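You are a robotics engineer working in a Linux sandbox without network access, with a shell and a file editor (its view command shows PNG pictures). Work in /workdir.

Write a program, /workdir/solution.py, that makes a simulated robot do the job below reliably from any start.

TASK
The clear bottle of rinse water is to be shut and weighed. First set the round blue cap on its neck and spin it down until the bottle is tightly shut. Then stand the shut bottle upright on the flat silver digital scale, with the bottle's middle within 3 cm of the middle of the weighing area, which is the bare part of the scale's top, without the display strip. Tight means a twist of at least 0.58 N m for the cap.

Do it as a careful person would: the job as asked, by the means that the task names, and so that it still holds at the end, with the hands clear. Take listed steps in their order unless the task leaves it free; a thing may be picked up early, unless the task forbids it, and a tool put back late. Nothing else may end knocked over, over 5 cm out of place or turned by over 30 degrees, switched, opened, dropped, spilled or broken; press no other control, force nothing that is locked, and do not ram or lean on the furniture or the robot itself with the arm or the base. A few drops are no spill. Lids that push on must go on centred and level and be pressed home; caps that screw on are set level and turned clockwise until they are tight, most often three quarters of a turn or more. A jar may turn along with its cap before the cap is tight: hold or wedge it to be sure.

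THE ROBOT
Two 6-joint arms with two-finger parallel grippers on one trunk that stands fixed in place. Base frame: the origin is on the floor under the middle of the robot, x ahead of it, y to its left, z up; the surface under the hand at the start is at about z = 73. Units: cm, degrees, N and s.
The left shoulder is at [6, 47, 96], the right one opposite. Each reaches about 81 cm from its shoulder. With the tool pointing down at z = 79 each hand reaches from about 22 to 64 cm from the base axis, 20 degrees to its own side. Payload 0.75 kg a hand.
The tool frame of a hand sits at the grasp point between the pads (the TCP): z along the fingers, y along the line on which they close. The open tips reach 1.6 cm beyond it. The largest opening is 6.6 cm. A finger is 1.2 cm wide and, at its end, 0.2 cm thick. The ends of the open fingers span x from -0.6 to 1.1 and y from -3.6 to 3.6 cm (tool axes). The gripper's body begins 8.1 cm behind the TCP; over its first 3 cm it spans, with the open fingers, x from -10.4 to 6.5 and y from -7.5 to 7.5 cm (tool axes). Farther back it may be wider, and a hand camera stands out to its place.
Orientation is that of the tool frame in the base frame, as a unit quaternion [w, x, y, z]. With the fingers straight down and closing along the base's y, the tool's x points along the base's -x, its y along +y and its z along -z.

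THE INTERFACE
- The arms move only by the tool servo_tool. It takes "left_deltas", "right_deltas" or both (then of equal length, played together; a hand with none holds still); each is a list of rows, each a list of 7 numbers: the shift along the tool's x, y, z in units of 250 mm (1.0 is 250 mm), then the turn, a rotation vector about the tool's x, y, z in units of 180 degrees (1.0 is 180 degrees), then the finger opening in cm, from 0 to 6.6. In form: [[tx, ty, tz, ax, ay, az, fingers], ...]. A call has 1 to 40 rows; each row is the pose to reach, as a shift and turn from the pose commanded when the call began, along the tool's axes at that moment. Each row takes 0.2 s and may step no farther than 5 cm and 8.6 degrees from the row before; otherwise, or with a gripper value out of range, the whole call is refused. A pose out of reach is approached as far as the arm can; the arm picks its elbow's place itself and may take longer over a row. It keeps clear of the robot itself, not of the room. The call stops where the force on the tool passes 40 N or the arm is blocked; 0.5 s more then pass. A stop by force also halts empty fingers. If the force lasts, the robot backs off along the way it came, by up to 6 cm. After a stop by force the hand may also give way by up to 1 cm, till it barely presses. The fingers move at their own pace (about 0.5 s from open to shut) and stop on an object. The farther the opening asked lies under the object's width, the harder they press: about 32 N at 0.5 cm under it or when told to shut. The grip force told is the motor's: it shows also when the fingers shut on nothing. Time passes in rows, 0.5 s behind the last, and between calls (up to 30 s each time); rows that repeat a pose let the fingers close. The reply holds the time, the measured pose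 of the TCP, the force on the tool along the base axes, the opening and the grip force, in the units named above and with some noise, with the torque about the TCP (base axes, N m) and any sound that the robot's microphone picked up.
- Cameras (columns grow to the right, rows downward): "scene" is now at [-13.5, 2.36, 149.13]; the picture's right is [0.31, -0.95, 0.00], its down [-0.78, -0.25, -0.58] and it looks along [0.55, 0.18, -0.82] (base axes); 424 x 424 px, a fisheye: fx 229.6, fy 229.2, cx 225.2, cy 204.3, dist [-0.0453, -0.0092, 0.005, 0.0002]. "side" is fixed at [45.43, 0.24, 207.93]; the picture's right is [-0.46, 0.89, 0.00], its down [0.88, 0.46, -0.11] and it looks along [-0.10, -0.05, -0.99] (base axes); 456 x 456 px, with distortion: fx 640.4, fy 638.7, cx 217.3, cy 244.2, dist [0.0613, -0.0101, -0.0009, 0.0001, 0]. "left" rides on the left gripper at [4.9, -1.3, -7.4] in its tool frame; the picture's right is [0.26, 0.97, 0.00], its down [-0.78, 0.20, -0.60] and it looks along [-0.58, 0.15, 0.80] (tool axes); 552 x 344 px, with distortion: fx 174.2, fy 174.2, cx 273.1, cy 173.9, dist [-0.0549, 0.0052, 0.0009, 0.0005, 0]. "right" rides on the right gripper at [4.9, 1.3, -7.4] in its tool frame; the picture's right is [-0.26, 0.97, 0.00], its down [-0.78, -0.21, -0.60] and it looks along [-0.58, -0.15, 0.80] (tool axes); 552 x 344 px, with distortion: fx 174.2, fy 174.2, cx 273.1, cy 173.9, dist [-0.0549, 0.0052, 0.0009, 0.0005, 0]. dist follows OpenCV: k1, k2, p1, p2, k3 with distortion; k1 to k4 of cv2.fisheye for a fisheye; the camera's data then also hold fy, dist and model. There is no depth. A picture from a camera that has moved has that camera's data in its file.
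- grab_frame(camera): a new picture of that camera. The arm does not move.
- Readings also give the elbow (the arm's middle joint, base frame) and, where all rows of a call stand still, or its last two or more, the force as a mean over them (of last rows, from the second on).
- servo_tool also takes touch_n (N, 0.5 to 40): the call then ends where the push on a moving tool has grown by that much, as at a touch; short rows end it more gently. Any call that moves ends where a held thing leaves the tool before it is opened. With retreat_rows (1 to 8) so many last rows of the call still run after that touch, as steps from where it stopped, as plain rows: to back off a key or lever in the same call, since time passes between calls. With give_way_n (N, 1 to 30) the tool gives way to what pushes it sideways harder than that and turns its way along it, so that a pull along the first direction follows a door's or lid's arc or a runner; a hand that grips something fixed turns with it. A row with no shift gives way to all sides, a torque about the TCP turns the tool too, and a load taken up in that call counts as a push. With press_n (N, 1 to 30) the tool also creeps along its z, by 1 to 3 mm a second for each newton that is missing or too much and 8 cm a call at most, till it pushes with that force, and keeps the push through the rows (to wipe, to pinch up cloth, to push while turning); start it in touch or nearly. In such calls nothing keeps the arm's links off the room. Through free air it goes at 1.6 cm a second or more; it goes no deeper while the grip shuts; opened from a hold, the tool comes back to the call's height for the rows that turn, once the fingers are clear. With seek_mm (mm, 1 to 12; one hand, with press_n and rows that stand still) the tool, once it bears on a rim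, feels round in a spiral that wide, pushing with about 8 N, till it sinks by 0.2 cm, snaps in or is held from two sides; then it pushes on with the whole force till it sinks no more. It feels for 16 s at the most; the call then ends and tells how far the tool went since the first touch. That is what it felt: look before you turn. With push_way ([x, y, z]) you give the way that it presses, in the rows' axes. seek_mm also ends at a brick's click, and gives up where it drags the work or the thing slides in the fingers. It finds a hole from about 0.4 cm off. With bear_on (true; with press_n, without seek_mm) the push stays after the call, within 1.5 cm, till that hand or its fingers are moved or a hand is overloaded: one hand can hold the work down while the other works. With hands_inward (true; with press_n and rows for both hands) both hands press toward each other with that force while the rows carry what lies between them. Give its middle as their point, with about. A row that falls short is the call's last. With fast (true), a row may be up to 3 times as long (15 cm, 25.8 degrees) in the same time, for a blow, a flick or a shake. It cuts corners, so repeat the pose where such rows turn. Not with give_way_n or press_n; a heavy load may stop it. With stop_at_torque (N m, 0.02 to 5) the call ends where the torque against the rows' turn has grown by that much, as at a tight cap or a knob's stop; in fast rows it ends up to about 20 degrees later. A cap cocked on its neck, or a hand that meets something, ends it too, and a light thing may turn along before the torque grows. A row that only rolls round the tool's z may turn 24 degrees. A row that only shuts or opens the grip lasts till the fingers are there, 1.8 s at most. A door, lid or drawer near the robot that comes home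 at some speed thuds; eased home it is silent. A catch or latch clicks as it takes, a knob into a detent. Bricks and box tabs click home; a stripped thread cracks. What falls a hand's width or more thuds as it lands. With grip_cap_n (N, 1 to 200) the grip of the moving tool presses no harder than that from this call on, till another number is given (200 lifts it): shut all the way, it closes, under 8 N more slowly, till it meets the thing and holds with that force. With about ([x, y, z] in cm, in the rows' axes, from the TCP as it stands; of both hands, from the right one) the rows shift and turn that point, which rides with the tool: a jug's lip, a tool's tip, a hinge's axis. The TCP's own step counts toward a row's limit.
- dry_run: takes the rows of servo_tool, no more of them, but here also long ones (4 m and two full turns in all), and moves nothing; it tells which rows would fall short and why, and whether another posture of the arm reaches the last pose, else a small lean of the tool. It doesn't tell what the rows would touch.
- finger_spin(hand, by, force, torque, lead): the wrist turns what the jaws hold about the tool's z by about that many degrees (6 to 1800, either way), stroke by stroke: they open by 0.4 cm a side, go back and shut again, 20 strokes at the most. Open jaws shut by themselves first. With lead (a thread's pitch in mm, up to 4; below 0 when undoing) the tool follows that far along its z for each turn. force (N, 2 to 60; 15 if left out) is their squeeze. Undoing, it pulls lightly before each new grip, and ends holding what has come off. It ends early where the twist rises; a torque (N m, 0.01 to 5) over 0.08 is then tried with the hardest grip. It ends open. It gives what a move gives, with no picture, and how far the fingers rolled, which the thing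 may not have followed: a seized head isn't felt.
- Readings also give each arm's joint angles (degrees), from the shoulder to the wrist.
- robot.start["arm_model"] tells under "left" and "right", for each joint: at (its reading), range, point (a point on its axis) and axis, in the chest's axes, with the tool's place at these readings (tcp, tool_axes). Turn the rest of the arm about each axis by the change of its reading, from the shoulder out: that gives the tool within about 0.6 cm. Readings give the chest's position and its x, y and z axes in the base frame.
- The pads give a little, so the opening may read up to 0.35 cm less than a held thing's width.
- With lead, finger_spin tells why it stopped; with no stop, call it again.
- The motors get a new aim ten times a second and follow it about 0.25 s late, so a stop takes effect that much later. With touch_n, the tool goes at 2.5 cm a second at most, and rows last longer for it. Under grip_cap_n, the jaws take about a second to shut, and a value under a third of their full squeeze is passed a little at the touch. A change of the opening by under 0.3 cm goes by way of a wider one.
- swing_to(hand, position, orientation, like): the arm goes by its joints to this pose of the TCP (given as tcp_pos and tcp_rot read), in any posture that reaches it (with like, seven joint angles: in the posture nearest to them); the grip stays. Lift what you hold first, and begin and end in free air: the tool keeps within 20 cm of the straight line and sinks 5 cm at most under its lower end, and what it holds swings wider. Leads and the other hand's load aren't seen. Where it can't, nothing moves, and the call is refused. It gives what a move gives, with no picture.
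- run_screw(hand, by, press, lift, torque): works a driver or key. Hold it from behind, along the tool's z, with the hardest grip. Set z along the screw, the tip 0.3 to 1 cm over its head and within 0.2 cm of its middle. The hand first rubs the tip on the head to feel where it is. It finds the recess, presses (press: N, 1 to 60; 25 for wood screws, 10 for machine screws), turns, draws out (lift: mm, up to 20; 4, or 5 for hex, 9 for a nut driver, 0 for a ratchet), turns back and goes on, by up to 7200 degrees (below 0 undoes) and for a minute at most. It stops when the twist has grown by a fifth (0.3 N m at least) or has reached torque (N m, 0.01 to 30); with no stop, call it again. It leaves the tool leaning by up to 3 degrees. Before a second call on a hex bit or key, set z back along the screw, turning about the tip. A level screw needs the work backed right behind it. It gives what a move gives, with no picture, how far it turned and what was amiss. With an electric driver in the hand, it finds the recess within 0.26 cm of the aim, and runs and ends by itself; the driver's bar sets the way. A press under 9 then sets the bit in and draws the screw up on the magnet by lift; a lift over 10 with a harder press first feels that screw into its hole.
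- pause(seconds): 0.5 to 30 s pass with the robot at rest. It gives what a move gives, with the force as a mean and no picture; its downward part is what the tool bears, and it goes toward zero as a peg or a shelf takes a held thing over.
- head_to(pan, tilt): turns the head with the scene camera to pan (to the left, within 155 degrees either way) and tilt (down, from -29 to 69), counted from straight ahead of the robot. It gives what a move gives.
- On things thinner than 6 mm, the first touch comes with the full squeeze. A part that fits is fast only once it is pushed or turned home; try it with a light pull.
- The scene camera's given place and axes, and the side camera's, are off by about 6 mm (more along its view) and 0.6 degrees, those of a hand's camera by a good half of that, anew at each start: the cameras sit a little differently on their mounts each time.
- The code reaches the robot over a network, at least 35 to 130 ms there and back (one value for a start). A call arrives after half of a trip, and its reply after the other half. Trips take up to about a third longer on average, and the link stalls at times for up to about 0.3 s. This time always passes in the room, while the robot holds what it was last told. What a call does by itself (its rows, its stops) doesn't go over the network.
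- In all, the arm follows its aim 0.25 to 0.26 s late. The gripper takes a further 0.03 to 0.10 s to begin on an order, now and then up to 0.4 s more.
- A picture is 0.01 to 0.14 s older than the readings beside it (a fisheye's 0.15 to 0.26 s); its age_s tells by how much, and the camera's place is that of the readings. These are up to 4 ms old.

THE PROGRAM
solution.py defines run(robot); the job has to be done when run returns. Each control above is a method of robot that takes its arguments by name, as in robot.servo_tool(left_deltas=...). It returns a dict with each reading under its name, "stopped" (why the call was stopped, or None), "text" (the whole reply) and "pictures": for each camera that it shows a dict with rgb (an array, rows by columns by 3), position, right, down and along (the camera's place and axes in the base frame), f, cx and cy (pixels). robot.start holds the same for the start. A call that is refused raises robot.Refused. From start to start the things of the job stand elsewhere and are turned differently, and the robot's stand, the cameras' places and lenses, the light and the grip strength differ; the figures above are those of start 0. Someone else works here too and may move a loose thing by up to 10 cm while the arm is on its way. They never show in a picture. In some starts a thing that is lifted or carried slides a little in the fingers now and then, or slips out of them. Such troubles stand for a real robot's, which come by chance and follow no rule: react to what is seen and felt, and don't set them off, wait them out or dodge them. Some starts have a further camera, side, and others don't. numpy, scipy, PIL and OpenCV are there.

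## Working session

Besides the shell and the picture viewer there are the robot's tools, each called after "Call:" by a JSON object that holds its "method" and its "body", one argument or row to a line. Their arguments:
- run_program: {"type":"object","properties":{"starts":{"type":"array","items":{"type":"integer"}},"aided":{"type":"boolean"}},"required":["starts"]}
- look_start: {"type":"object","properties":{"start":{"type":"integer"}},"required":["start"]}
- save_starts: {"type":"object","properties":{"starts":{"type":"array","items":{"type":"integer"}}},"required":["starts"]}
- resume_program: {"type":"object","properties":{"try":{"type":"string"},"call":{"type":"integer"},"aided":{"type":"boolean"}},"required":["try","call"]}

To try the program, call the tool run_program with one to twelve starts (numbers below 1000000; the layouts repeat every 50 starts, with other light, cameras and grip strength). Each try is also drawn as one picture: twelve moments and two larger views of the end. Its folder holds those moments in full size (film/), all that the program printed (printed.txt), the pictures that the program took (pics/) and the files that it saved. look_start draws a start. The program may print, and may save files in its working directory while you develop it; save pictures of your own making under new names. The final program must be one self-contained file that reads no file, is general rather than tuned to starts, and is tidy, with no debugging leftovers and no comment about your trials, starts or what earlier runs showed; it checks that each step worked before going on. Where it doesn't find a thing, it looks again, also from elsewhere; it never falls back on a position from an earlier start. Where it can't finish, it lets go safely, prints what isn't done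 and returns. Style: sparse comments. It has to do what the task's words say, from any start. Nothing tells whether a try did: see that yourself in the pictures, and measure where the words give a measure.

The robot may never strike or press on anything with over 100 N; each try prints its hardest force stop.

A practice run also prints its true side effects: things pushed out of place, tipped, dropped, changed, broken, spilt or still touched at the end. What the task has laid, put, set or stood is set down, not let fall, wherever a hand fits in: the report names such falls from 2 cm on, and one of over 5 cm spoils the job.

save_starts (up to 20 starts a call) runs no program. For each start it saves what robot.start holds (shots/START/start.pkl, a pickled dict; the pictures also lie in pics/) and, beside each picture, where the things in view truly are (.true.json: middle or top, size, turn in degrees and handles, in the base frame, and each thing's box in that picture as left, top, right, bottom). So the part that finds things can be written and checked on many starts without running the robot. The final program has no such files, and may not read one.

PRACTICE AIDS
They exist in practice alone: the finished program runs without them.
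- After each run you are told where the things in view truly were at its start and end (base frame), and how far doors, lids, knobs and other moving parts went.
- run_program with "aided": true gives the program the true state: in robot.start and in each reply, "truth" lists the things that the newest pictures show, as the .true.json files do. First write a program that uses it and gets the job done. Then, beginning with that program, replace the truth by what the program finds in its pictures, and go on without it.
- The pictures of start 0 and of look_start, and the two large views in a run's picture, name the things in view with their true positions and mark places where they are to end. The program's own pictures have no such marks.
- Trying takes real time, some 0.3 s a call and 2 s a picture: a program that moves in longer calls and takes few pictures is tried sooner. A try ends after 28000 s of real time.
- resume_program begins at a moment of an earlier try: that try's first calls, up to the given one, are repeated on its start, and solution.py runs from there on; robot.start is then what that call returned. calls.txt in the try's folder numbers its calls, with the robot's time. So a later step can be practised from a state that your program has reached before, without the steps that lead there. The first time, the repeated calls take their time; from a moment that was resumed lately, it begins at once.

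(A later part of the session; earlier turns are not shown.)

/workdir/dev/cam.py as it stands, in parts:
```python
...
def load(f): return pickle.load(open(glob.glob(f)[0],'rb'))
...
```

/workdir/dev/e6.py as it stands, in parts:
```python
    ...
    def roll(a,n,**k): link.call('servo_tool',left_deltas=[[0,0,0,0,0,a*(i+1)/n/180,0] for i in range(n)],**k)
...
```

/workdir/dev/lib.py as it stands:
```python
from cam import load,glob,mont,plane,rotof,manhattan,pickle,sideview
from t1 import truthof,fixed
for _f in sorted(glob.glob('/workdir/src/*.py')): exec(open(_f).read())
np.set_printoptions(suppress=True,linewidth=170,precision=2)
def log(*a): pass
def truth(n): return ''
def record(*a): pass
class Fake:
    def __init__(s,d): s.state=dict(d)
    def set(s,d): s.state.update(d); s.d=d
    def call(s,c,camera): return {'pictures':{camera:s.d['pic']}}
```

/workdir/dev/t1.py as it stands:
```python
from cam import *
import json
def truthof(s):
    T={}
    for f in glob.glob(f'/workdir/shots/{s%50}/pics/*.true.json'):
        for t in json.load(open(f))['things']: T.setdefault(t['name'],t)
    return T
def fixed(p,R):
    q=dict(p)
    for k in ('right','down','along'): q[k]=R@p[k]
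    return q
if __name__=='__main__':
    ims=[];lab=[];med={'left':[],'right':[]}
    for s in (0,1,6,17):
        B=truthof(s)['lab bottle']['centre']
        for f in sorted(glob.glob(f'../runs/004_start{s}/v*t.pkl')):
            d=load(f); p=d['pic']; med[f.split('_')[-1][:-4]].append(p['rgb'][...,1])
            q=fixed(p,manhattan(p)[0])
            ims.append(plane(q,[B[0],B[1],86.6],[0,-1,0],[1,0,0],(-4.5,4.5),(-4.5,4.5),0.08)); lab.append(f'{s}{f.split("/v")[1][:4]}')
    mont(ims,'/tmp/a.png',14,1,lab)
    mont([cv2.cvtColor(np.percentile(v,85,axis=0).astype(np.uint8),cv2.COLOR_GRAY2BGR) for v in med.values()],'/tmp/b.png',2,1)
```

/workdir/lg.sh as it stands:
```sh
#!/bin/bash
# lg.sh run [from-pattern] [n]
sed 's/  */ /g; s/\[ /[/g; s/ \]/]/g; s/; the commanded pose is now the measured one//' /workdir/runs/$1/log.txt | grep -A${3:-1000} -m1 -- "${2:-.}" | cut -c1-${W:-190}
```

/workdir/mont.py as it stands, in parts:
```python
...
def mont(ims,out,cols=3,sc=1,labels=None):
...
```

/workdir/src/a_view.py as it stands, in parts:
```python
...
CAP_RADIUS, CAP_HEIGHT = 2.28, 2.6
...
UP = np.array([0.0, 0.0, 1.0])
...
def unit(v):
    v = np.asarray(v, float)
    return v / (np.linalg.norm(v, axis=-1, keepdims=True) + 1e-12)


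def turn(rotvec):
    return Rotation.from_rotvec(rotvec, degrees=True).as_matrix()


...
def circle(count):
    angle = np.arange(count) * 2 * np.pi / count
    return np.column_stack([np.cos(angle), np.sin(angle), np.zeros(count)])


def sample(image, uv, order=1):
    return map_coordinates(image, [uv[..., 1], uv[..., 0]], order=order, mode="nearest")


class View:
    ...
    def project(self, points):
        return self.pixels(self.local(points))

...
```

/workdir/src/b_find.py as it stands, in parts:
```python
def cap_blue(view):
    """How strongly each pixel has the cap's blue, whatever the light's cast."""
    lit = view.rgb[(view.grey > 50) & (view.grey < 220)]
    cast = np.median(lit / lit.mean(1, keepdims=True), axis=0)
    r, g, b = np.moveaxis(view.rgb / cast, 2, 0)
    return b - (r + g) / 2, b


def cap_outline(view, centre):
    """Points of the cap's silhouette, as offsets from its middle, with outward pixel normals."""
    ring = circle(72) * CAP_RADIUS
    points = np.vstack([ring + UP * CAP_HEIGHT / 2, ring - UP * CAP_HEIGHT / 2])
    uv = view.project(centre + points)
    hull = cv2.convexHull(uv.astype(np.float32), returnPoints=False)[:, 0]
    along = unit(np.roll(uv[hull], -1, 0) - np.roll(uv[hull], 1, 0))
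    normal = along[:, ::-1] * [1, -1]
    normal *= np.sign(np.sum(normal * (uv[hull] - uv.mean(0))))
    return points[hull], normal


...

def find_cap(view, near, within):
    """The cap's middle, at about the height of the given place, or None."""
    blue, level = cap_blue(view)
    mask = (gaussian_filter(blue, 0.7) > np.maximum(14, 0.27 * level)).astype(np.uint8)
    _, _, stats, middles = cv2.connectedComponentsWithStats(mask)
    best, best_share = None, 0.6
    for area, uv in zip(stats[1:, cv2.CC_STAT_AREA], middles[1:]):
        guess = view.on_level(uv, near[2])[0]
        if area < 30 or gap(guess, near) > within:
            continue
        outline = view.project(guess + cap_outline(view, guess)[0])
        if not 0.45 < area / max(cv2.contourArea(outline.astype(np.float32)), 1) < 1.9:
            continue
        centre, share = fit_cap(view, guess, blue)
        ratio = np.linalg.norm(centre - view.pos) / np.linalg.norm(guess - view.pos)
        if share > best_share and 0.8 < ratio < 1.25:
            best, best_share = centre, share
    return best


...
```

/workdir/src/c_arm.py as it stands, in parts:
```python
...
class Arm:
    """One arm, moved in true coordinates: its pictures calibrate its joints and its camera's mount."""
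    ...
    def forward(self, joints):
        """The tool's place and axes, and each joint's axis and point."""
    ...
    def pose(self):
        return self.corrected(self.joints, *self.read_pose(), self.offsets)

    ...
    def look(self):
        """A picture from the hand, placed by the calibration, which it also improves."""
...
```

```bash
cd /workdir && ./lg.sh 011_start0 "82.7\]" | grep -v "^move"; echo; ./lg.sh 011_start2 "82.7\]" | grep -v "^move"; grep -h seek runs/011*/log.txt | cut -d'|' -f2
```

```text
 #45 t56.1 r [44.39 8.25 82.67] j6 -5.0 F [-7.9, -13.2, 12.9] Mz 0.09 w 6.6 0.0 | 4.47 -0.02 -3.9 
 #46 t57.1 r [44.5 8.32 82.79] j6 -5.0 F [-5.5, -10.1, 10.8] Mz 0.07 w 6.42 28.0 | 4.47 -0.01 -4.1 
 #47 t58.9 l [43.54 29.92 93.46] j6 32.2 F [-0.4, 1.1, -9.3] Mz -0.02 w 4.47 31.5 | 6.42 0.05 10.5 
 #48 t61.1 l [46.58 8.86 94.52] j6 61.9 F [-23.2, 22.1, -7.2] Mz -0.04 w 4.47 32.2 | 6.42 -0.01 9.9 
#49 pic left T[46.8, 9.0, 93.8] y-80.0 t0 T[44.7, 8.2, 79.8] y-22.0 t0
note left rim raw [44.66 8.22 86.33] now [44.63 8.25 86.46] [44.61 8.23 86.6] T[44.7, 8.2, 79.8] y-22.0 t0 [-0.03 0.04 -0.12 0.02 0.12 1.27] [0.03 0.01 0.09 -0.17 0.08 0.01]
 #50 t63.6 l [45.24 10.71 92.49] j6 116.4 F [20.2, -18.8, 0.7] Mz -0.03 w 4.47 32.1 | 6.42 0.04 9.5 
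#51 pic left T[45.3, 11.0, 91.6] y-25.0 t0 T[44.7, 8.2, 79.8] y-22.0 t0
note left rim raw [44.71 8.1 86.55] now [44.63 8.17 86.57] [44.63 8.17 86.6] T[44.7, 8.2, 79.8] y-22.0 t0 [0. -0.27 0.38 -0.04 -0.2 1.31] [0.02 0.02 0.09 -0.16 0.18 0.01]
held [0.01 0.02 0.7] 1.0
 #52 t64.9 l [44.49 8.12 90.64] j6 119.1 F [-17.4, 18.5, -1.8] Mz -0.04 w 4.47 31.9 | 6.42 -0.04 9.6 
 #53 t66.3 l [44.46 8.07 89.05] j6 118.6 F [6.5, -5.9, 5.7] Mz 0.03 w 4.47 32.0 | 6.42 0.03 10.2 
 #54 t67.3 l [44.61 8.41 88.84] j6 118.7 F [-16.0, 15.6, -1.5] Mz 0.0 w 4.47 31.9 | 6.42 0.01 9.3 
 #55 t68.9 l [44.96 7.97 89.44] j6 118.9 F [-6.5, 6.4, -7.9] Mz -0.02 w 4.47 32.0 | 6.42 0.0 8.7 
#56 pic left T[45.0, 8.2, 88.6] y-25.0 t1 T[44.7, 8.2, 79.8] y-22.0 t0
 #57 t87.5 l {'press_n': 8, 'seek_mm': 5} [45.55 7.45 88.91] j6 118.1 F [-23.3, 15.5, 12.1] Mz 0.11 w 4.45 31.5 | 6.4 0.12 6.2 the left tool went since the first touch: [0.35, -0.22, 0.05]
#58 pic left T[45.6, 7.6, 88.0] y-26.0 t4 T[45.1, 8.0, 79.8] y-22.0 t0

 #44 t54.0 r [34.49 1.27 82.86] j6 0.8 F [-6.6, -9.9, 19.9] Mz -0.04 w 6.59 0.1 | 4.45 0.04 -3.9 
 #45 t55.0 r [34.48 1.27 82.85] j6 0.7 F [-4.7, -8.3, 15.5] Mz 0.01 w 6.56 31.8 | 4.45 0.08 -3.6 
 #46 t56.8 l [33.92 29.88 93.72] j6 41.4 F [-1.5, 0.2, -9.3] Mz -0.05 w 4.45 33.2 | 6.56 0.04 16.2 
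 #47 t59.6 l [36.72 2.21 94.73] j6 76.0 F [-17.5, 25.7, -7.3] Mz -0.04 w 4.45 32.8 | 6.56 -0.03 14.3 
#48 pic left T[37.0, 2.0, 93.9] y-84.0 t5 T[33.3, 1.1, 79.8] y122.0 t0
note left rim raw [33.18 1.42 86.28] now [33.15 1.46 86.44] [33.14 1.44 86.6] T[33.3, 1.1, 79.8] y122.0 t0 [1.03 0.02 0.03 -3.22 -0.16 -0.67] [-0.09 0.16 -0.08 0.06 -0.26 -0.03]
 #49 t62.1 l [33.68 3.89 92.92] j6 133.0 F [16.0, -22.0, 1.7] Mz -0.09 w 4.45 32.1 | 6.56 0.05 14.7 
#50 pic left T[33.7, 3.9, 91.9] y-29.0 t6 T[33.3, 1.2, 79.8] y122.0 t0
note left rim raw [33.27 1.37 86.47] now [33.19 1.49 86.52] [33.19 1.48 86.6] T[33.3, 1.2, 79.8] y122.0 t0 [1.03 -0.37 0.59 -3.26 -0.4 -0.66] [-0.09 0.16 -0.08 0.05 -0.22 -0.03]
held [-0.08 -0.02 0.98] 0.95
 #51 t63.3 l [33.24 1.48 91.08] j6 134.8 F [-13.5, 21.4, -5.3] Mz -0.06 w 4.45 32.4 | 6.56 -0.02 14.0 
 #52 t64.8 l [33.2 1.46 89.62] j6 134.9 F [4.0, -5.1, 6.5] Mz -0.02 w 4.45 32.2 | 6.56 0.01 14.9 
 #53 t65.6 l [33.13 1.43 89.19] j6 134.9 F [-11.3, 20.3, -2.7] Mz -0.01 w 4.45 32.8 | 6.56 0.05 13.6 
 #54 t66.8 l [33.07 1.36 89.16] j6 134.6 F [15.4, -24.3, -1.0] Mz -0.01 w 4.45 33.0 | 6.56 0.01 14.3 
#55 pic left T[33.1, 1.2, 88.1] y-30.0 t6 T[33.3, 1.2, 79.8] y122.0 t0
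 #56 t72.3 l {'press_n': 8, 'seek_mm': 5} [33.09 1.12 88.56] j6 134.7 F [5.5, -9.3, 6.1] Mz 0.03 w 4.45 32.1 | 6.56 -0.09 -2.6 stopped in row 10 (left hand): it sank and bears again, or is h
#57 pic left T[33.2, 0.9, 87.7] y-29.0 t7 T[33.3, 1.2, 79.8] y122.0 t0
 6.4 0.12 6.2  the left tool went since the first touch: [0.35, -0.22, 0.05]
 6.56 -0.04 8.0  the left tool went since the first touch: [-0.52, 0.3, 0.03]
 6.56 -0.09 -2.6 stopped in row 10 (left hand): it sank and bears again, or is held from two sides; the commanded pose is now the measured one the left tool went since the first touch: [-0.02, -0.23, -0.54]
 6.29 0.03 0.0 stopped in row 10 (left hand): it sank and bears again, or is held from two sides; the commanded pose is now the measured one the left tool went since the first touch: [0.06, 0.21, -1.92]
```

```bash
cd /workdir && ./lg.sh 011_start1 "82.7\]" | grep -v "^move" | grep "pic\|twist\|note\|see\|stop\|held"; ./lg.sh 011_start1 | tail -6; echo; ./lg.sh 011_start3 "82.7\]" | grep "pic\|twist\|note\|see\|stop\|held"
```

```text
#31 pic left T[36.6, 3.3, 93.9] y-120.0 t0 T[34.5, 2.7, 79.8] y99.0 t0
note left rim raw [35.04 2.68 86.22] now [35.03 2.71 86.39] [35. 2.68 86.6] T[34.5, 2.7, 79.8] y99.0 t0 [-0.74 -0.34 0.56 1.9 -1.47 2.02] [0.04 0.3 -0.02 0.14 -0.09 -0.03]
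#33 pic left T[35.4, 5.3, 91.9] y-65.0 t0 T[34.5, 2.7, 79.8] y99.0 t0
note left rim raw [35.14 2.71 86.4] now [35.2 2.81 86.51] [35.2 2.79 86.6] T[34.5, 2.7, 79.8] y99.0 t0 [-0.82 -0.53 0.67 1.8 -1.5 2.] [0.04 0.3 -0.03 0.16 -0. -0.02]
held [-0.11 -0.13 0.79] 1.0
#36 pic left T[34.5, 2.8, 88.2] y-65.0 t0 T[34.5, 2.8, 79.8] y99.0 t0
 #37 t65.3 l {'press_n': 8, 'seek_mm': 5} [34.51 3.05 87.28] j6 131.6 F [2.9, 1.8, 8.3] Mz 0.04 w 4.46 33.6 | 6.56 -0.04 8.0 the left tool went since the first touch: [-0.52, 0.3, 0.03]
#38 pic left T[34.0, 3.1, 86.4] y-64.0 t1 T[34.2, 3.1, 79.8] y99.0 t1
 #40 t71.9 l {'stop_at_torque': 0.25} [34.61 3.4 87.14] j6 21.7 F [8.0, -3.8, 18.8] Mz 0.17 w 4.46 32.6 | 6.54 -0.16 7.9 
#41 pic right T[34.3, 2.9, 86.2] y-173.0 t1 T[34.3, 3.0, 79.8] y99.0 t0
 #48 t85.7 l {'stop_at_torque': 0.25} [34.69 3.42 86.84] j6 20.2 F [-1.9, 7.0, 9.6] Mz 0.05 w 4.54 32.8 | 6.54 -0.29 6.2 
#49 pic right T[33.9, 3.3, 86.2] y123.0 t1 T[33.9, 3.2, 79.8] y100.0 t1
 #56 t102.3 l {'stop_at_torque': 0.25} [34.61 3.51 86.13] j6 20.1 F [7.2, -8.4, 13.2] Mz 0.18 w 4.49 32.7 | 6.54 -0.24 5.5 
#57 pic right T[33.7, 3.4, 86.1] y37.0 t1 T[33.7, 3.3, 79.8] y100.0 t1
 #64 t114.1 l {'stop_at_torque': 0.25} [34.78 3.82 85.44] j6 97.2 F [0.8, -1.0, 0.7] Mz -0.2 w 4.44 33.3 | 6.54 0.11 1.0 stopped in row 9 (left hand): the torque grew by the amount asked
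#65 pic right T[33.9, 3.3, 86.1] y28.0 t0 T[33.9, 3.3, 79.8] y100.0 t0
twists [0. 0.09 0.1 0.07 0.05 0.06 0.12 0.08 0.12 0.08 0.06 0.06 0.04 0.08 0.07 0.12 0.09 0.03 0.08 0.06 0.05 0.03 0.06 0.04 0.07]
#95 pic right T[33.9, 3.4, 86.3] y-43.0 t0 T[33.8, 3.4, 80.1] y100.0 t0
#107 pic scene T[33.3, 3.6, 86.0] y-40.0 t0 T[33.3, 3.6, 79.8] y102.0 t0
#109 pic right T[33.3, 3.6, 86.0] y-40.0 t0 T[33.3, 3.6, 79.8] y102.0 t0
see cap [33.34 3.57 85.74] 
note right cap raw [33.34 3.57 85.74] now [33.4 3.63 85.79] [33.28 3.31 85.9] T[33.3, 3.6, 86.0] y-40.0 t0 [0.51 0.31 -0.46 -1.85 -0.15 -3.01] [-0.14 -0.27 0.54 0.03 0. -0.1]
#111 pic right T[33.3, 3.6, 86.0] y-40.0 t0 T[33.3, 3.6, 79.8] y102.0 t0
see cap [33.49 3.37 85.88] 
note right cap raw [33.49 3.37 85.88] now [33.54 3.45 85.9] [33.53 3.43 85.9] T[33.3, 3.6, 86.0] y-40.0 t0 [0.49 0.36 -0.54 -1.83 -0.11 -3.03] [-0.14 -0.27 0.54 0.05 -0.02 -0.09]
move right [33.54 3.45 89.37] err [-2.09 -20.56 0.71] [34.84 -17.46 -19.77] slack 10.24
 #114 t159.1 r [32.91 -16.34 87.7] j6 10.6 F [-7.8, -6.5, 6.4] Mz -0.06 w 6.6 0.1 | 6.6 0.01 -1.2 
 #115 t160.1 r [32.77 -15.64 87.68] j6 9.2 F [-5.9, -9.8, 5.4] Mz 0.1 w 6.6 0.2 | 6.6 -0.01 -1.4 
 #116 t160.9 r [32.77 -15.61 87.69] j6 9.1 F [-5.7, -9.4, 4.3] Mz 0.08 w 6.6 0.0 | 6.6 0.01 -1.9 
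move right [33.54 3.45 86.37] err [-0.77 -19.05 1.32] [34.75 -17.4 -20.06] slack 10.83
 #117 t162.1 r [32.69 -15.56 87.61] j6 9.0 F [-5.2, -8.5, 3.9] Mz 0.05 w 0.0 25.2 | 6.6 0.02 -0.8 

#45 pic left T[41.6, 5.7, 93.7] y-84.0 t6 T[40.3, 4.7, 79.8] y-94.0 t0
note left rim raw [40.72 4.73 86.4] now [40.71 4.74 86.5] [40.69 4.73 86.6] T[40.3, 4.7, 79.8] y-94.0 t0 [-0.37 -0.11 -0.14 0.87 -1.38 1.6] [-0.28 0.42 0.09 0.02 -0.13 0.12]
#47 pic left T[40.8, 7.3, 91.3] y-29.0 t9 T[40.3, 4.7, 79.8] y-94.0 t0
note left rim raw [40.68 4.75 86.47] now [40.67 4.73 86.53] [40.67 4.72 86.6] T[40.3, 4.7, 79.8] y-94.0 t0 [-0.31 -0.11 -0.24 0.79 -1.25 1.7] [-0.28 0.44 0.09 0.09 -0.13 0.14]
held [-0. 0.08 1.26] 0.99
#51 pic left T[40.1, 4.8, 88.3] y-30.0 t10 T[40.3, 4.7, 79.8] y-94.0 t0
 #52 t70.0 l {'press_n': 8, 'seek_mm': 5} [40.82 4.79 87.62] j6 122.1 F [12.1, -14.2, 7.5] Mz 0.02 w 4.43 31.9 | 6.29 0.03 0.0 stopped in row 10 (left hand): it sank and bears again, or is h
#53 pic left T[40.2, 4.9, 86.4] y-30.0 t0 T[40.2, 4.9, 79.8] y-94.0 t0
 #55 t76.7 l {'stop_at_torque': 0.25} [40.92 5.14 87.41] j6 12.7 F [3.0, -0.6, 9.0] Mz 0.11 w 4.46 32.1 | 5.83 0.03 2.2 
#56 pic right T[40.5, 4.8, 86.2] y-140.0 t0 T[40.4, 4.8, 79.8] y-94.0 t0
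 #67 t95.8 l {'stop_at_torque': 0.25} [41.16 5.25 87.36] j6 14.2 F [-11.3, 14.8, 1.3] Mz 0.1 w 4.56 33.4 | 5.59 -0.09 4.8 
#68 pic right T[40.4, 5.1, 86.1] y112.0 t0 T[40.4, 5.2, 79.8] y-93.0 t0
 #80 t115.5 l {'stop_at_torque': 0.25} [41.51 5.46 87.32] j6 13.6 F [8.3, -9.6, 10.0] Mz 0.1 w 4.51 33.3 | 5.83 -0.06 5.7 
#81 pic right T[40.9, 5.2, 86.0] y3.0 t0 T[40.9, 5.3, 79.8] y-94.0 t0
 #92 t133.7 l {'stop_at_torque': 0.25} [41.77 5.75 87.13] j6 38.5 F [-3.6, 6.1, -1.3] Mz -0.46 w 4.46 33.4 | 5.56 0.3 3.1 stopped in row 19 (left hand): the torque grew by the amount asked
#93 pic right T[41.2, 5.6, 85.9] y-82.0 t0 T[41.2, 5.6, 79.8] y-92.0 t0
twists [0. 0.41 0.51 0.31 0.77 0.92 0.78 1.02 1.32]
#112 pic right T[41.7, 6.1, 85.9] y-100.0 t0 T[41.7, 6.1, 79.8] y-110.0 t0
#122 pic scene T[41.8, 6.3, 85.9] y-101.0 t0 T[41.8, 6.3, 79.8] y-110.0 t0
#124 pic right T[41.8, 6.3, 85.9] y-101.0 t0 T[41.8, 6.3, 79.8] y-110.0 t0
see cap None 
```

```bash
cd /workdir && ./lg.sh 011_start1 "#110" 7 | grep -v "^note\|^see"; ./lg.sh 011_start3 "#93" 22 | grep -v "^move";  cd dev && python3 -c "
from lib import *
ims=[load(f'../runs/011_start{n}.pkl')['pic']['rgb'][...,::-1] for n in ('3/v124_right','3/v112_right','3/v047_left','2/v050_left','1/v033_left','1/v095_right')]
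mont(ims,'/tmp/m.png',2,1.3)
"
```

```text
 #110 t155.9 r [30.81 -18.71 92.43] j6 9.3 F [3.0, 0.1, 9.1] Mz 0.08 w 6.6 0.0 | 6.6 0.06 -1.4 
move right [33.29 3.32 91.87] err [-2.48 -22.03 0.56] [36.22 -17.37 -21.16] slack 9.83
#111 pic right T[33.3, 3.6, 86.0] y-40.0 t0 T[33.3, 3.6, 79.8] y102.0 t0
 #112 t156.9 r [31.57 -17.95 90.2] j6 10.4 F [-8.2, -7.2, 6.2] Mz -0.07 w 6.6 0.0 | 6.6 0.01 -0.8 
 #113 t157.7 r [31.45 -17.11 90.08] j6 8.3 F [-6.7, -10.5, 3.8] Mz 0.02 w 6.6 0.0 | 6.6 -0.01 -1.3 
move right [33.54 3.45 89.37] err [-2.09 -20.56 0.71] [34.84 -17.46 -19.77] slack 10.24
#93 pic right T[41.2, 5.6, 85.9] y-82.0 t0 T[41.2, 5.6, 79.8] y-92.0 t0
 #94 t134.6 l [41.77 5.77 87.12] j6 39.2 F [9.7, -8.3, 1.2] Mz -0.35 w 4.46 33.0 | 5.43 0.23 2.2 
 #95 t136.4 l [41.81 5.78 87.14] j6 39.0 F [-4.7, 5.6, -1.5] Mz 0.01 w 5.86 0.0 | 5.21 -0.05 -0.1 
 #96 t139.2 l [41.73 5.65 87.37] j6 123.9 F [-13.1, 16.4, -0.7] Mz -0.04 w 5.86 0.0 | 5.16 -0.08 0.8 
 #97 t140.0 l [41.76 5.75 87.2] j6 123.3 F [1.5, -2.2, 4.8] Mz 0.07 w 5.86 0.1 | 5.16 -0.04 1.1 
 #98 t141.5 l [41.81 5.79 87.16] j6 123.3 F [11.6, -14.3, 11.4] Mz 0.01 w 4.51 33.0 | 5.1 -0.01 0.3 
 #99 t142.4 r [40.85 5.66 83.9] j6 -2.6 F [0.5, 2.1, 0.3] Mz -0.1 w 6.59 0.0 | 4.51 0.0 10.6 
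 #100 t143.6 r [41.08 5.98 84.] j6 -2.5 F [-3.9, -4.3, -4.8] Mz -0.08 w 6.59 0.1 | 4.51 0.01 9.2 
 #101 t144.6 r [41.19 5.85 83.86] j6 -2.5 F [4.8, 4.5, -4.2] Mz 0.09 w 6.59 0.1 | 4.51 0.02 8.7 
 #102 t145.4 r [41.15 5.82 83.72] j6 -2.5 F [-5.1, -10.5, 9.9] Mz 0.08 w 6.59 0.0 | 4.51 0.05 9.6 
 #103 t146.8 r [41.12 5.98 84.09] j6 -2.5 F [-6.7, -9.6, 8.9] Mz -0.09 w 5.13 27.4 | 4.51 0.04 8.9 
 #104 t148.1 l [41.93 5.87 87.15] j6 121.8 F [-0.4, -0.2, 6.7] Mz 0.41 w 4.51 33.2 | 4.97 -0.18 5.3 
 #105 t148.9 l [41.97 5.88 87.18] j6 119.0 F [-13.6, 16.3, 0.4] Mz 0.51 w 4.51 32.6 | 4.83 -0.22 6.4 
 #106 t150.3 l [42.07 5.97 87.15] j6 115.4 F [1.2, 0.9, 7.8] Mz 0.31 w 4.51 33.0 | 4.54 -0.13 6.5 
 #107 t151.1 l [42.1 6. 87.15] j6 113.9 F [-1.1, 1.4, 6.0] Mz 0.77 w 4.51 32.9 | 4.54 -0.48 5.1 
 #108 t151.8 l [42.18 6.07 87.16] j6 111.3 F [5.7, -3.6, 8.0] Mz 0.92 w 4.51 32.9 | 4.51 -0.55 4.5 
 #109 t152.6 l [42.26 6.1 87.16] j6 108.0 F [1.8, -0.3, 6.7] Mz 0.78 w 4.51 32.5 | 4.48 -0.59 5.7 
 #110 t153.3 l [42.31 6.14 87.16] j6 106.2 F [1.6, 1.5, 7.4] Mz 1.02 w 4.51 32.6 | 4.48 -0.89 6.0 
 #111 t154.1 l [42.35 6.19 87.17] j6 104.1 F [0.0, 2.6, 4.9] Mz 1.32 w 4.51 33.1 | 4.48 -1.0 5.3 
twists [0. 0.41 0.51 0.31 0.77 0.92 0.78 1.02 1.32]
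#112 pic right T[41.7, 6.1, 85.9] y-100.0 t0 T[41.7, 6.1, 79.8] y-110.0 t0
```

View /tmp/m.png

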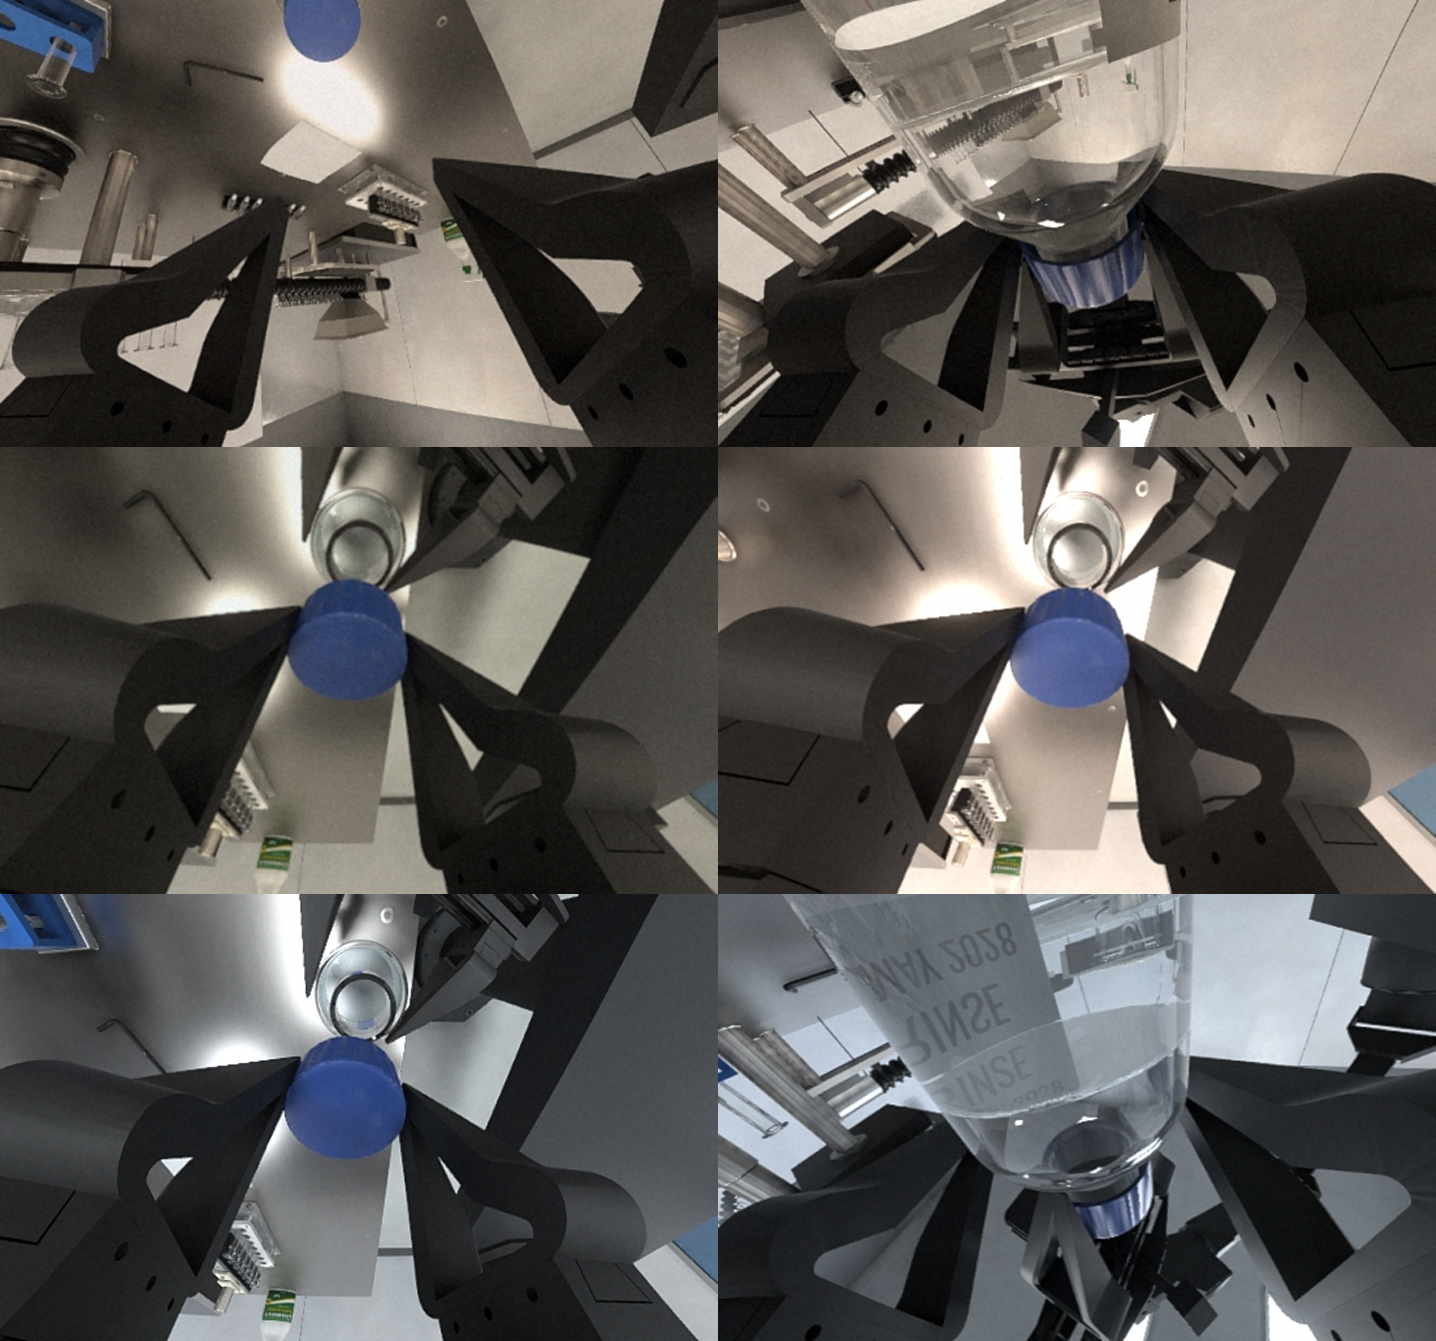

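```bash
cd /workdir && W=400 ./lg.sh 011_start1 "#103" 12 | grep -v "^note\|^see"; cd dev; python3 -c "
from lib import *
for n in ('107_scene','109_right','111_right'):
    d=load(f'../runs/011_start1/v{n}.pkl'); print(d['right_joint angles'],d['right_tcp_pos'])
"
```

```text
 #103 t147.8 r [33.26 4.17 84.45] j6 2.8 F [5.9, 9.4, -14.7] Mz -0.08 w 6.6 0.1 | 6.6 0.01 -0.4 
move right [33.5 3.6 83.78] err [-0.24 0.58 0.67] [1.18 -0.74 0.73] slack 20.86
 #104 t149.1 r [30.07 -1.7 85.38] j6 2.5 F [4.7, 9.9, -14.3] Mz -0.14 w 6.6 0.2 | 6.6 0.01 -0.1 
move right [30.25 -2.61 84.58] err [-0.19 0.9 0.8] [1.05 -0.93 0.99] slack 27.71
 #105 t150.3 r [28.07 -4.73 93.56] j6 2.7 F [5.0, 8.6, -13.6] Mz -0.09 w 6.6 0.1 | 6.6 0.03 0.2 
move right [28.28 -5.27 92.6] err [-0.21 0.55 0.96] [1.13 -1.05 1.12] slack 32.87
 #106 t152.6 r [28.95 -22.3 94.82] j6 31.5 F [3.4, -0.5, -12.3] Mz 0.07 w 6.6 0.0 | 6.6 -0.02 -1.8 right hand out of reach, approached as far as the arm can: row 7 (row 7: the arm can't take that pose from this posture; short by 2.6 cm and 7.0 degrees)
move right [30. -39.93 96.6] err [-1.05 17.64 -1.78] [27.41 -33.25 20.77] slack 31.0
#107 pic scene T[33.3, 3.6, 86.0] y-40.0 t0 T[33.3, 3.6, 79.8] y102.0 t0
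 #108 t154.3 r [28.78 -21.55 95.41] j6 31.8 F [3.1, -2.9, -10.4] Mz 0.16 w 6.6 0.0 | 6.6 0.0 -1.3 right hand out of reach, approached as far as the arm can: row 1 (row 1: the arm can't take that pose from this posture; short by 2.8 cm and 3.0 degrees)
move right [33.5 3.6 96.9] err [-4.72 -25.14 -1.49] [34.4 -17.16 -20.89] slack 4.42
#109 pic right T[33.3, 3.6, 86.0] y-40.0 t0 T[33.3, 3.6, 79.8] y102.0 t0
[46.1, -21.1, 0.0, 150.9, -16.9, -2.3, 31.5] [29.15, -22.62, 94.75]
[47.4, -21.2, 0.0, 149.7, -17.4, -1.2, 31.8] [28.98, -21.86, 95.34]
[49.9, -4.8, 0.0, 152.7, 7.8, -32.1, 9.3] [31.12, -19.38, 92.29]
```

```bash
cd /workdir/dev; cat > t8.py <<'EOF'
from lib import *
import matplotlib
EOF
python3 t8.py 2>&1 | tail -1; cat > t8.py <<'EOF'
from lib import *
for s in (14,17,5):
    D=load(f'../runs/008_start{s}/lag.pkl'); d=load(f'../shots/{s}/start.pkl')
    for h in D:
        A=Arm(Fake(d),h); r=np.array(D[h]); lag=r[:,1:7]-r[:,7:13]; tau=[]
        for row in r:
            p,Q,ax,pt=A.forward(row[7:13]); tau.append(-np.sum(ax*np.cross(p-pt,row[13:16]),1)/100)
        tau=np.array(tau); o=[]
        for j in range(5):
            c=np.polyfit(lag[:,j],tau[:,j],1); o.append('k%.2f off%.2f sd%.2f'%(c[0],-c[1]/c[0],np.std(np.polyval(c,lag[:,j])-tau[:,j])/c[0]))
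        print(s,h[0],' | '.join(o))
print(np.c_[lag[:,:3],tau[:,:3]][::2])
EOF
python3 t8.py
```

```text
ModuleNotFoundError: No module named 'matplotlib'
14 l k1.80 off0.07 sd0.18 | k-1.19 off-0.58 sd-0.81 | k9.17 off-0.19 sd0.17 | k0.34 off-0.00 sd0.41 | k-8.89 off-0.01 sd-0.20
14 r k1.60 off0.08 sd0.18 | k-1.22 off-0.90 sd-0.98 | k10.98 off0.14 sd0.22 | k0.30 off-0.37 sd0.52 | k-7.44 off-0.15 sd-0.33
17 l k1.29 off0.12 sd0.21 | k-1.15 off-0.64 sd-0.89 | k6.28 off-0.08 sd0.49 | k0.45 off-0.12 sd0.30 | k-5.57 off-0.08 sd-0.42
17 r k0.81 off0.15 sd0.43 | k-0.73 off-1.47 sd-1.64 | k6.98 off0.40 sd0.41 | k0.30 off-0.06 sd0.41 | k-6.81 off-0.40 sd-0.35
5 l k0.76 off0.10 sd0.27 | k-0.97 off-0.78 sd-1.18 | k9.96 off-0.10 sd0.15 | k0.27 off-0.22 sd0.42 | k-8.80 off-0.06 sd-0.23
5 r k1.23 off-0.08 sd0.22 | k-1.54 off-0.91 sd-0.82 | k9.63 off0.08 sd0.23 | k0.27 off0.14 sd0.38 | k-7.84 off-0.25 sd-0.32
[[ 0.07  0.47 -0.45  0.16 -2.11 -6.  ]
 [-0.02  0.42 -0.38 -0.08 -2.53 -6.62]
 [ 0.02  0.52 -0.52 -0.32 -2.16 -6.01]
 [ 0.02  0.49 -0.42 -0.38 -2.95 -7.13]
 [-0.2   0.11 -0.01  0.07  1.21  0.77]
 [-0.21 -0.43  0.52 -0.41  2.24  3.15]
 [-0.28 -1.03  0.71 -0.08  1.16  3.76]
 [-0.24 -1.62  0.76  0.02  1.84  6.18]
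 [-0.07 -1.66  0.45  0.16  1.28  6.76]
 [-0.31 -2.02  0.99 -0.5   1.75  6.87]
 [-0.27 -1.53  0.41 -0.43  1.39  6.26]
 [-0.22 -1.54  0.47 -0.16  0.28  4.3 ]
 [-0.21 -1.49  0.43 -0.36  0.36  4.01]
 [-0.24 -1.49  0.45 -0.18  0.62  4.14]
 [ 0.05 -0.84 -0.17  0.7  -3.45 -4.39]
 [-0.08 -0.24 -0.5   0.08 -2.91 -5.48]
 [-0.12  0.38 -0.48  0.43 -3.26 -6.85]
 [-0.01  0.38 -0.22  0.67 -2.91 -7.09]
 [ 0.18  0.43 -0.4   0.51 -2.45 -6.88]
 [ 0.03  0.62 -0.74 -0.08 -1.87 -5.89]
 [-0.01  0.64 -0.74  0.03 -1.23 -4.48]
 [-0.02  0.6  -0.64  0.11 -1.57 -4.29]]
```

```bash
cd /workdir/dev; sed -i 's/np.cross(p-pt,/np.cross(pt[4]-pt,/; s/range(5)/range(3)/' t8.py; python3 t8.py; python3 -c "
from lib import *
for n in ('031_left','033_left','036_left','038_left','107_scene'):
    d=load(f'../runs/011_start1/v{n}.pkl'); print(d['left_force'],d['left_torque'],d['right_force'],d['right_torque'])
"
```

```text
14 l k1.67 off0.05 sd0.16 | k2.16 off0.18 sd0.16 | k3.49 off-0.13 sd0.18
14 r k1.77 off0.06 sd0.15 | k2.27 off-0.17 sd0.18 | k3.51 off0.20 sd0.25
17 l k1.19 off0.09 sd0.23 | k1.94 off0.07 sd0.30 | k2.44 off-0.01 sd0.49
17 r k1.00 off0.09 sd0.29 | k1.91 off-0.26 sd0.20 | k2.02 off0.52 sd0.51
5 l k1.01 off0.08 sd0.17 | k2.19 off0.16 sd0.19 | k3.80 off-0.04 sd0.15
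5 r k1.28 off-0.10 sd0.18 | k2.11 off-0.26 sd0.21 | k3.26 off0.14 sd0.25
[[ 0.07  0.47 -0.45  0.14  1.75 -2.14]
 [-0.02  0.42 -0.38  0.09  1.73 -2.35]
 [ 0.02  0.52 -0.52 -0.15  1.78 -2.07]
 [ 0.02  0.49 -0.42 -0.14  1.56 -2.62]
 [-0.2   0.11 -0.01  0.07  1.16  0.72]
 [-0.21 -0.43  0.52 -0.47  0.69  1.61]
 [-0.28 -1.03  0.71 -0.18 -1.42  1.19]
 [-0.24 -1.62  0.76 -0.09 -2.39  1.94]
 [-0.07 -1.66  0.45  0.02 -3.67  1.81]
 [-0.31 -2.02  0.99 -0.52 -3.06  2.06]
 [-0.27 -1.53  0.41 -0.23 -2.94  1.92]
 [-0.22 -1.54  0.47 -0.01 -3.01  1.01]
 [-0.21 -1.49  0.43 -0.21 -2.66  0.99]
 [-0.24 -1.49  0.45 -0.04 -2.39  1.13]
 [ 0.05 -0.84 -0.17  0.59 -1.55 -2.49]
 [-0.08 -0.24 -0.5  -0.01  0.11 -2.46]
 [-0.12  0.38 -0.48  0.31  0.72 -2.87]
 [-0.01  0.38 -0.22  0.58  1.45 -2.73]
 [ 0.18  0.43 -0.4   0.49  1.97 -2.46]
 [ 0.03  0.62 -0.74 -0.04  2.04 -1.99]
 [-0.01  0.64 -0.74  0.05  1.83 -1.42]
 [-0.02  0.6  -0.64  0.12  1.17 -1.55]]
[-14.0, 21.7, -5.7] [-0.29, -0.17, -0.05] [-4.7, -7.1, 12.1] [0.14, -0.08, -0.02]
[13.4, -21.0, 1.6] [0.33, 0.14, -0.05] [-3.8, -5.9, 10.6] [0.05, 0.02, -0.02]
[2.3, -3.4, 5.0] [0.28, 0.22, 0.0] [-3.0, -5.6, 10.9] [-0.03, -0.01, 0.03]
[2.9, 1.8, 8.3] [-0.06, -0.33, 0.04] [-4.3, -1.9, 8.0] [0.1, -0.21, -0.04]
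[6.9, -4.1, -1.8] [0.01, -0.27, -0.02] [3.4, -0.5, -12.3] [0.35, -0.17, 0.07]
```

```bash
cd /workdir && python3 - <<'EOF'
s=open('src/b_find.py').read()
a=s.index("def cap_outline"); b=s.index("def find_cap")
s=s[:a]+'''def cap_outline(view, centre, rot):
    """Points of the cap's silhouette, in its own axes, with their pixels and outward normals."""
    ring = circle(72) * CAP_RADIUS
    points = np.vstack([ring + UP * CAP_HEIGHT / 2, ring - UP * CAP_HEIGHT / 2])
    uv = view.project(centre + points @ rot.T)
    hull = cv2.convexHull(uv.astype(np.float32), returnPoints=False)[:, 0]
    along = unit(np.roll(uv[hull], -1, 0) - np.roll(uv[hull], 1, 0))
    normal = along[:, ::-1] * [1, -1]
    normal *= np.sign(np.sum(normal * (uv[hull] - uv.mean(0))))
    return points[hull], uv[hull], normal


def fit_cap(view, centre, rot=np.eye(3), may_tilt=False):
    """Fits the cap's silhouette; gives its middle, its tilt about its own y and the share that agrees."""
    blue = cap_blue(view)[0]
    fit, share = np.array([*centre, 0.0]), 0.0

    def axes(x):
        return rot @ turn([0, x[3] * may_tilt, 0])

    for part in (0.45, 0.3, 0.15, 0.06, 0.05, 0.05):
        points, uv, normal = cap_outline(view, fit[:3], axes(fit))
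        size = np.linalg.norm(uv - uv.mean(0), axis=1).mean()
        steps = np.linspace(-1, 1, 41) * max(part * size, 2.5)
        line = uv[:, None] + steps[:, None] * normal[:, None]
        inner, outer = (sample(blue, line + side * normal[:, None]) for side in (-1.5, 1.5))
        drop = np.maximum(inner - outer - 0.5 * np.maximum(outer, 0), 0)
        near = np.abs(steps - steps[drop.argmax(1)][:, None]) < 2.5
        weight = np.maximum(inner - outer, 0) ** 2 * near + 1e-9
        edge = uv + normal * ((weight * steps).sum(1) / weight.sum(1))[:, None]
        good = drop.max(1) > 8
        if good.sum() < 20:
            return fit[:3], 0.0, 0.0

        def miss(x):
            off = np.sum((view.project(x[:3] + points @ axes(x).T) - edge) * normal, 1)
            return np.append(off[good], x[3] * part ** 2 * 10)

        fit = least_squares(miss, fit, loss="cauchy", f_scale=max(0.4, part * size / 6), x_scale=[1, 1, 1, 30]).x
        share = np.sum(np.abs(miss(fit)[:-1]) < 0.7 + 0.02 * size) / len(points)
    return fit[:3], fit[3], share


'''+s[b:]
s=s.replace("outline = view.project(guess + cap_outline(view, guess)[0])","outline = cap_outline(view, guess, np.eye(3))[1]").replace("centre, share = fit_cap(view, guess, blue)","centre, _, share = fit_cap(view, guess)")
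open('src/b_find.py','w').write(s)
EOF
cat >> dev/lib.py <<'EOF'
def tru(d,n):
    for t in d.get('truth') or []:
        if t['name']==n: return t
    return {}
def placed(f):
    d=load(f); h=f[:-4].split('_')[-1]; k=Fake(d); k.set(d); A=Arm(k,h); A.offsets,A.mount=d['cal'][h]
    A.calibrate=lambda v:None
    return A,A.look(),d
EOF
cd dev; cat > t9.py <<'EOF'
from lib import *
import sys
for f in sorted(sum([glob.glob(f'../runs/{r}*/v*_left.pkl') for r in sys.argv[1:]],[])):
    d=load(f)
    if abs(d['left_opening']-4.5)>.3: continue
    A,v,d=placed(f); p,Q=A.pose(); c,t,s=fit_cap(v,p+Q[:,2],Q,True)
    ax=(Q@turn([0,t,0]))[:,2]
    print(f[8:],(c-p)@Q,'tilt %.1f abs %.1f share %.2f'%(t,np.degrees(np.arccos(-ax[2])),s),tru(d,'cap').get('tilt'))
EOF
python3 t9.py 011 009 005 | cut -c1-100
```

```text
005_start0/v014_left.pkl [-0.06  0.33  0.85] tilt -1.4 abs 1.9 share 0.93 1
005_start0/v017_left.pkl [-0.03  0.35  0.88] tilt -2.1 abs 1.3 share 1.00 1
005_start0/v062_left.pkl [-0.09  0.34  0.88] tilt -2.7 abs 3.1 share 1.00 0
005_start0/v065_left.pkl [-0.01  0.32  0.89] tilt -2.3 abs 2.6 share 1.00 0
009_start0/v045_left.pkl [-0.02  0.03  0.96] tilt -2.7 abs 2.7 share 1.00 0
009_start0/v047_left.pkl [0.01 0.03 0.93] tilt -2.3 abs 2.6 share 1.00 1
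009_start0/v052_left.pkl [0.02 0.04 0.93] tilt -2.2 abs 2.2 share 1.00 0
009_start0/v054_left.pkl [0.03 0.03 0.94] tilt -3.2 abs 3.0 share 1.00 1
011_start0/v049_left.pkl [0.   0.01 0.76] tilt -1.8 abs 1.6 share 1.00 0
011_start0/v051_left.pkl [0.03 0.01 0.7 ] tilt -1.7 abs 2.0 share 1.00 0
011_start0/v056_left.pkl [0.06 0.07 0.72] tilt -2.5 abs 2.3 share 1.00 1
011_start0/v058_left.pkl [0.09 0.02 0.71] tilt -3.4 abs 3.4 share 1.00 4
011_start1/v031_left.pkl [-0.14 -0.1   0.81] tilt -1.3 abs 1.7 share 0.99 0
011_start1/v033_left.pkl [-0.09 -0.13  0.79] tilt -1.4 abs 1.7 share 1.00 0
011_start1/v036_left.pkl [-0.09 -0.14  0.83] tilt -1.2 abs 1.5 share 1.00 0
011_start1/v038_left.pkl [-0.13 -0.17  0.79] tilt -1.8 abs 2.6 share 1.00 1
011_start2/v048_left.pkl [-0.2   0.02  0.9 ] tilt 6.9 abs 6.7 share 0.85 5
011_start2/v050_left.pkl [-0.09 -0.02  0.96] tilt 2.2 abs 2.2 share 0.93 6
011_start2/v055_left.pkl [-0.17  0.03  0.92] tilt 4.0 abs 4.0 share 0.95 6
011_start2/v057_left.pkl [-0.06 -0.04  0.7 ] tilt -9.3 abs 8.0 share 0.86 7
011_start3/v045_left.pkl [-0.1   0.01  0.97] tilt 8.1 abs 7.9 share 0.86 6
011_start3/v047_left.pkl [-0.07  0.11  1.22] tilt 8.8 abs 8.9 share 1.00 9
011_start3/v051_left.pkl [-0.03  0.07  1.23] tilt 8.6 abs 8.8 share 1.00 10
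011_start3/v053_left.pkl [-0.02  0.1   1.12] tilt -3.5 abs 2.2 share 1.00 0
```

```bash
cd /workdir/dev; cat > t10.py <<'EOF'
from lib import *
import sys
ims=[]
for f in sys.argv[1:]:
    A,v,d=placed(f'../runs/{f}_left.pkl'); p,Q=A.pose(); c,t,s=fit_cap(v,p+Q[:,2],Q,True)
    P,uv,n=cap_outline(v,c,Q@turn([0,t,0])); m=uv.mean(0).astype(int); o=m-62
    im=cv2.resize(np.clip(v.rgb[o[1]:o[1]+124,o[0]:o[0]+124,::-1]*1.5,0,255).astype(np.uint8),None,fx=4,fy=4,interpolation=cv2.INTER_CUBIC)
    for q in uv: cv2.circle(im,tuple(((q-o+.5)*4-.5).round().astype(int)),1,(0,255,255),-1)
    ims.append(im); print(f,t,s)
mont(ims,'/tmp/m.png',3,1)
EOF
python3 t10.py 011_start0/v051 011_start2/v048 011_start2/v050 011_start2/v057 011_start3/v045 011_start3/v047
```

```text
011_start0/v051 -1.655493654745619 1.0
011_start2/v048 6.948574420022704 0.8513513513513513
011_start2/v050 2.2359103479841003 0.9324324324324325
011_start2/v057 -9.291322439056254 0.8648648648648649
011_start3/v045 8.051915731526469 0.8648648648648649
011_start3/v047 8.821656745721285 1.0
```

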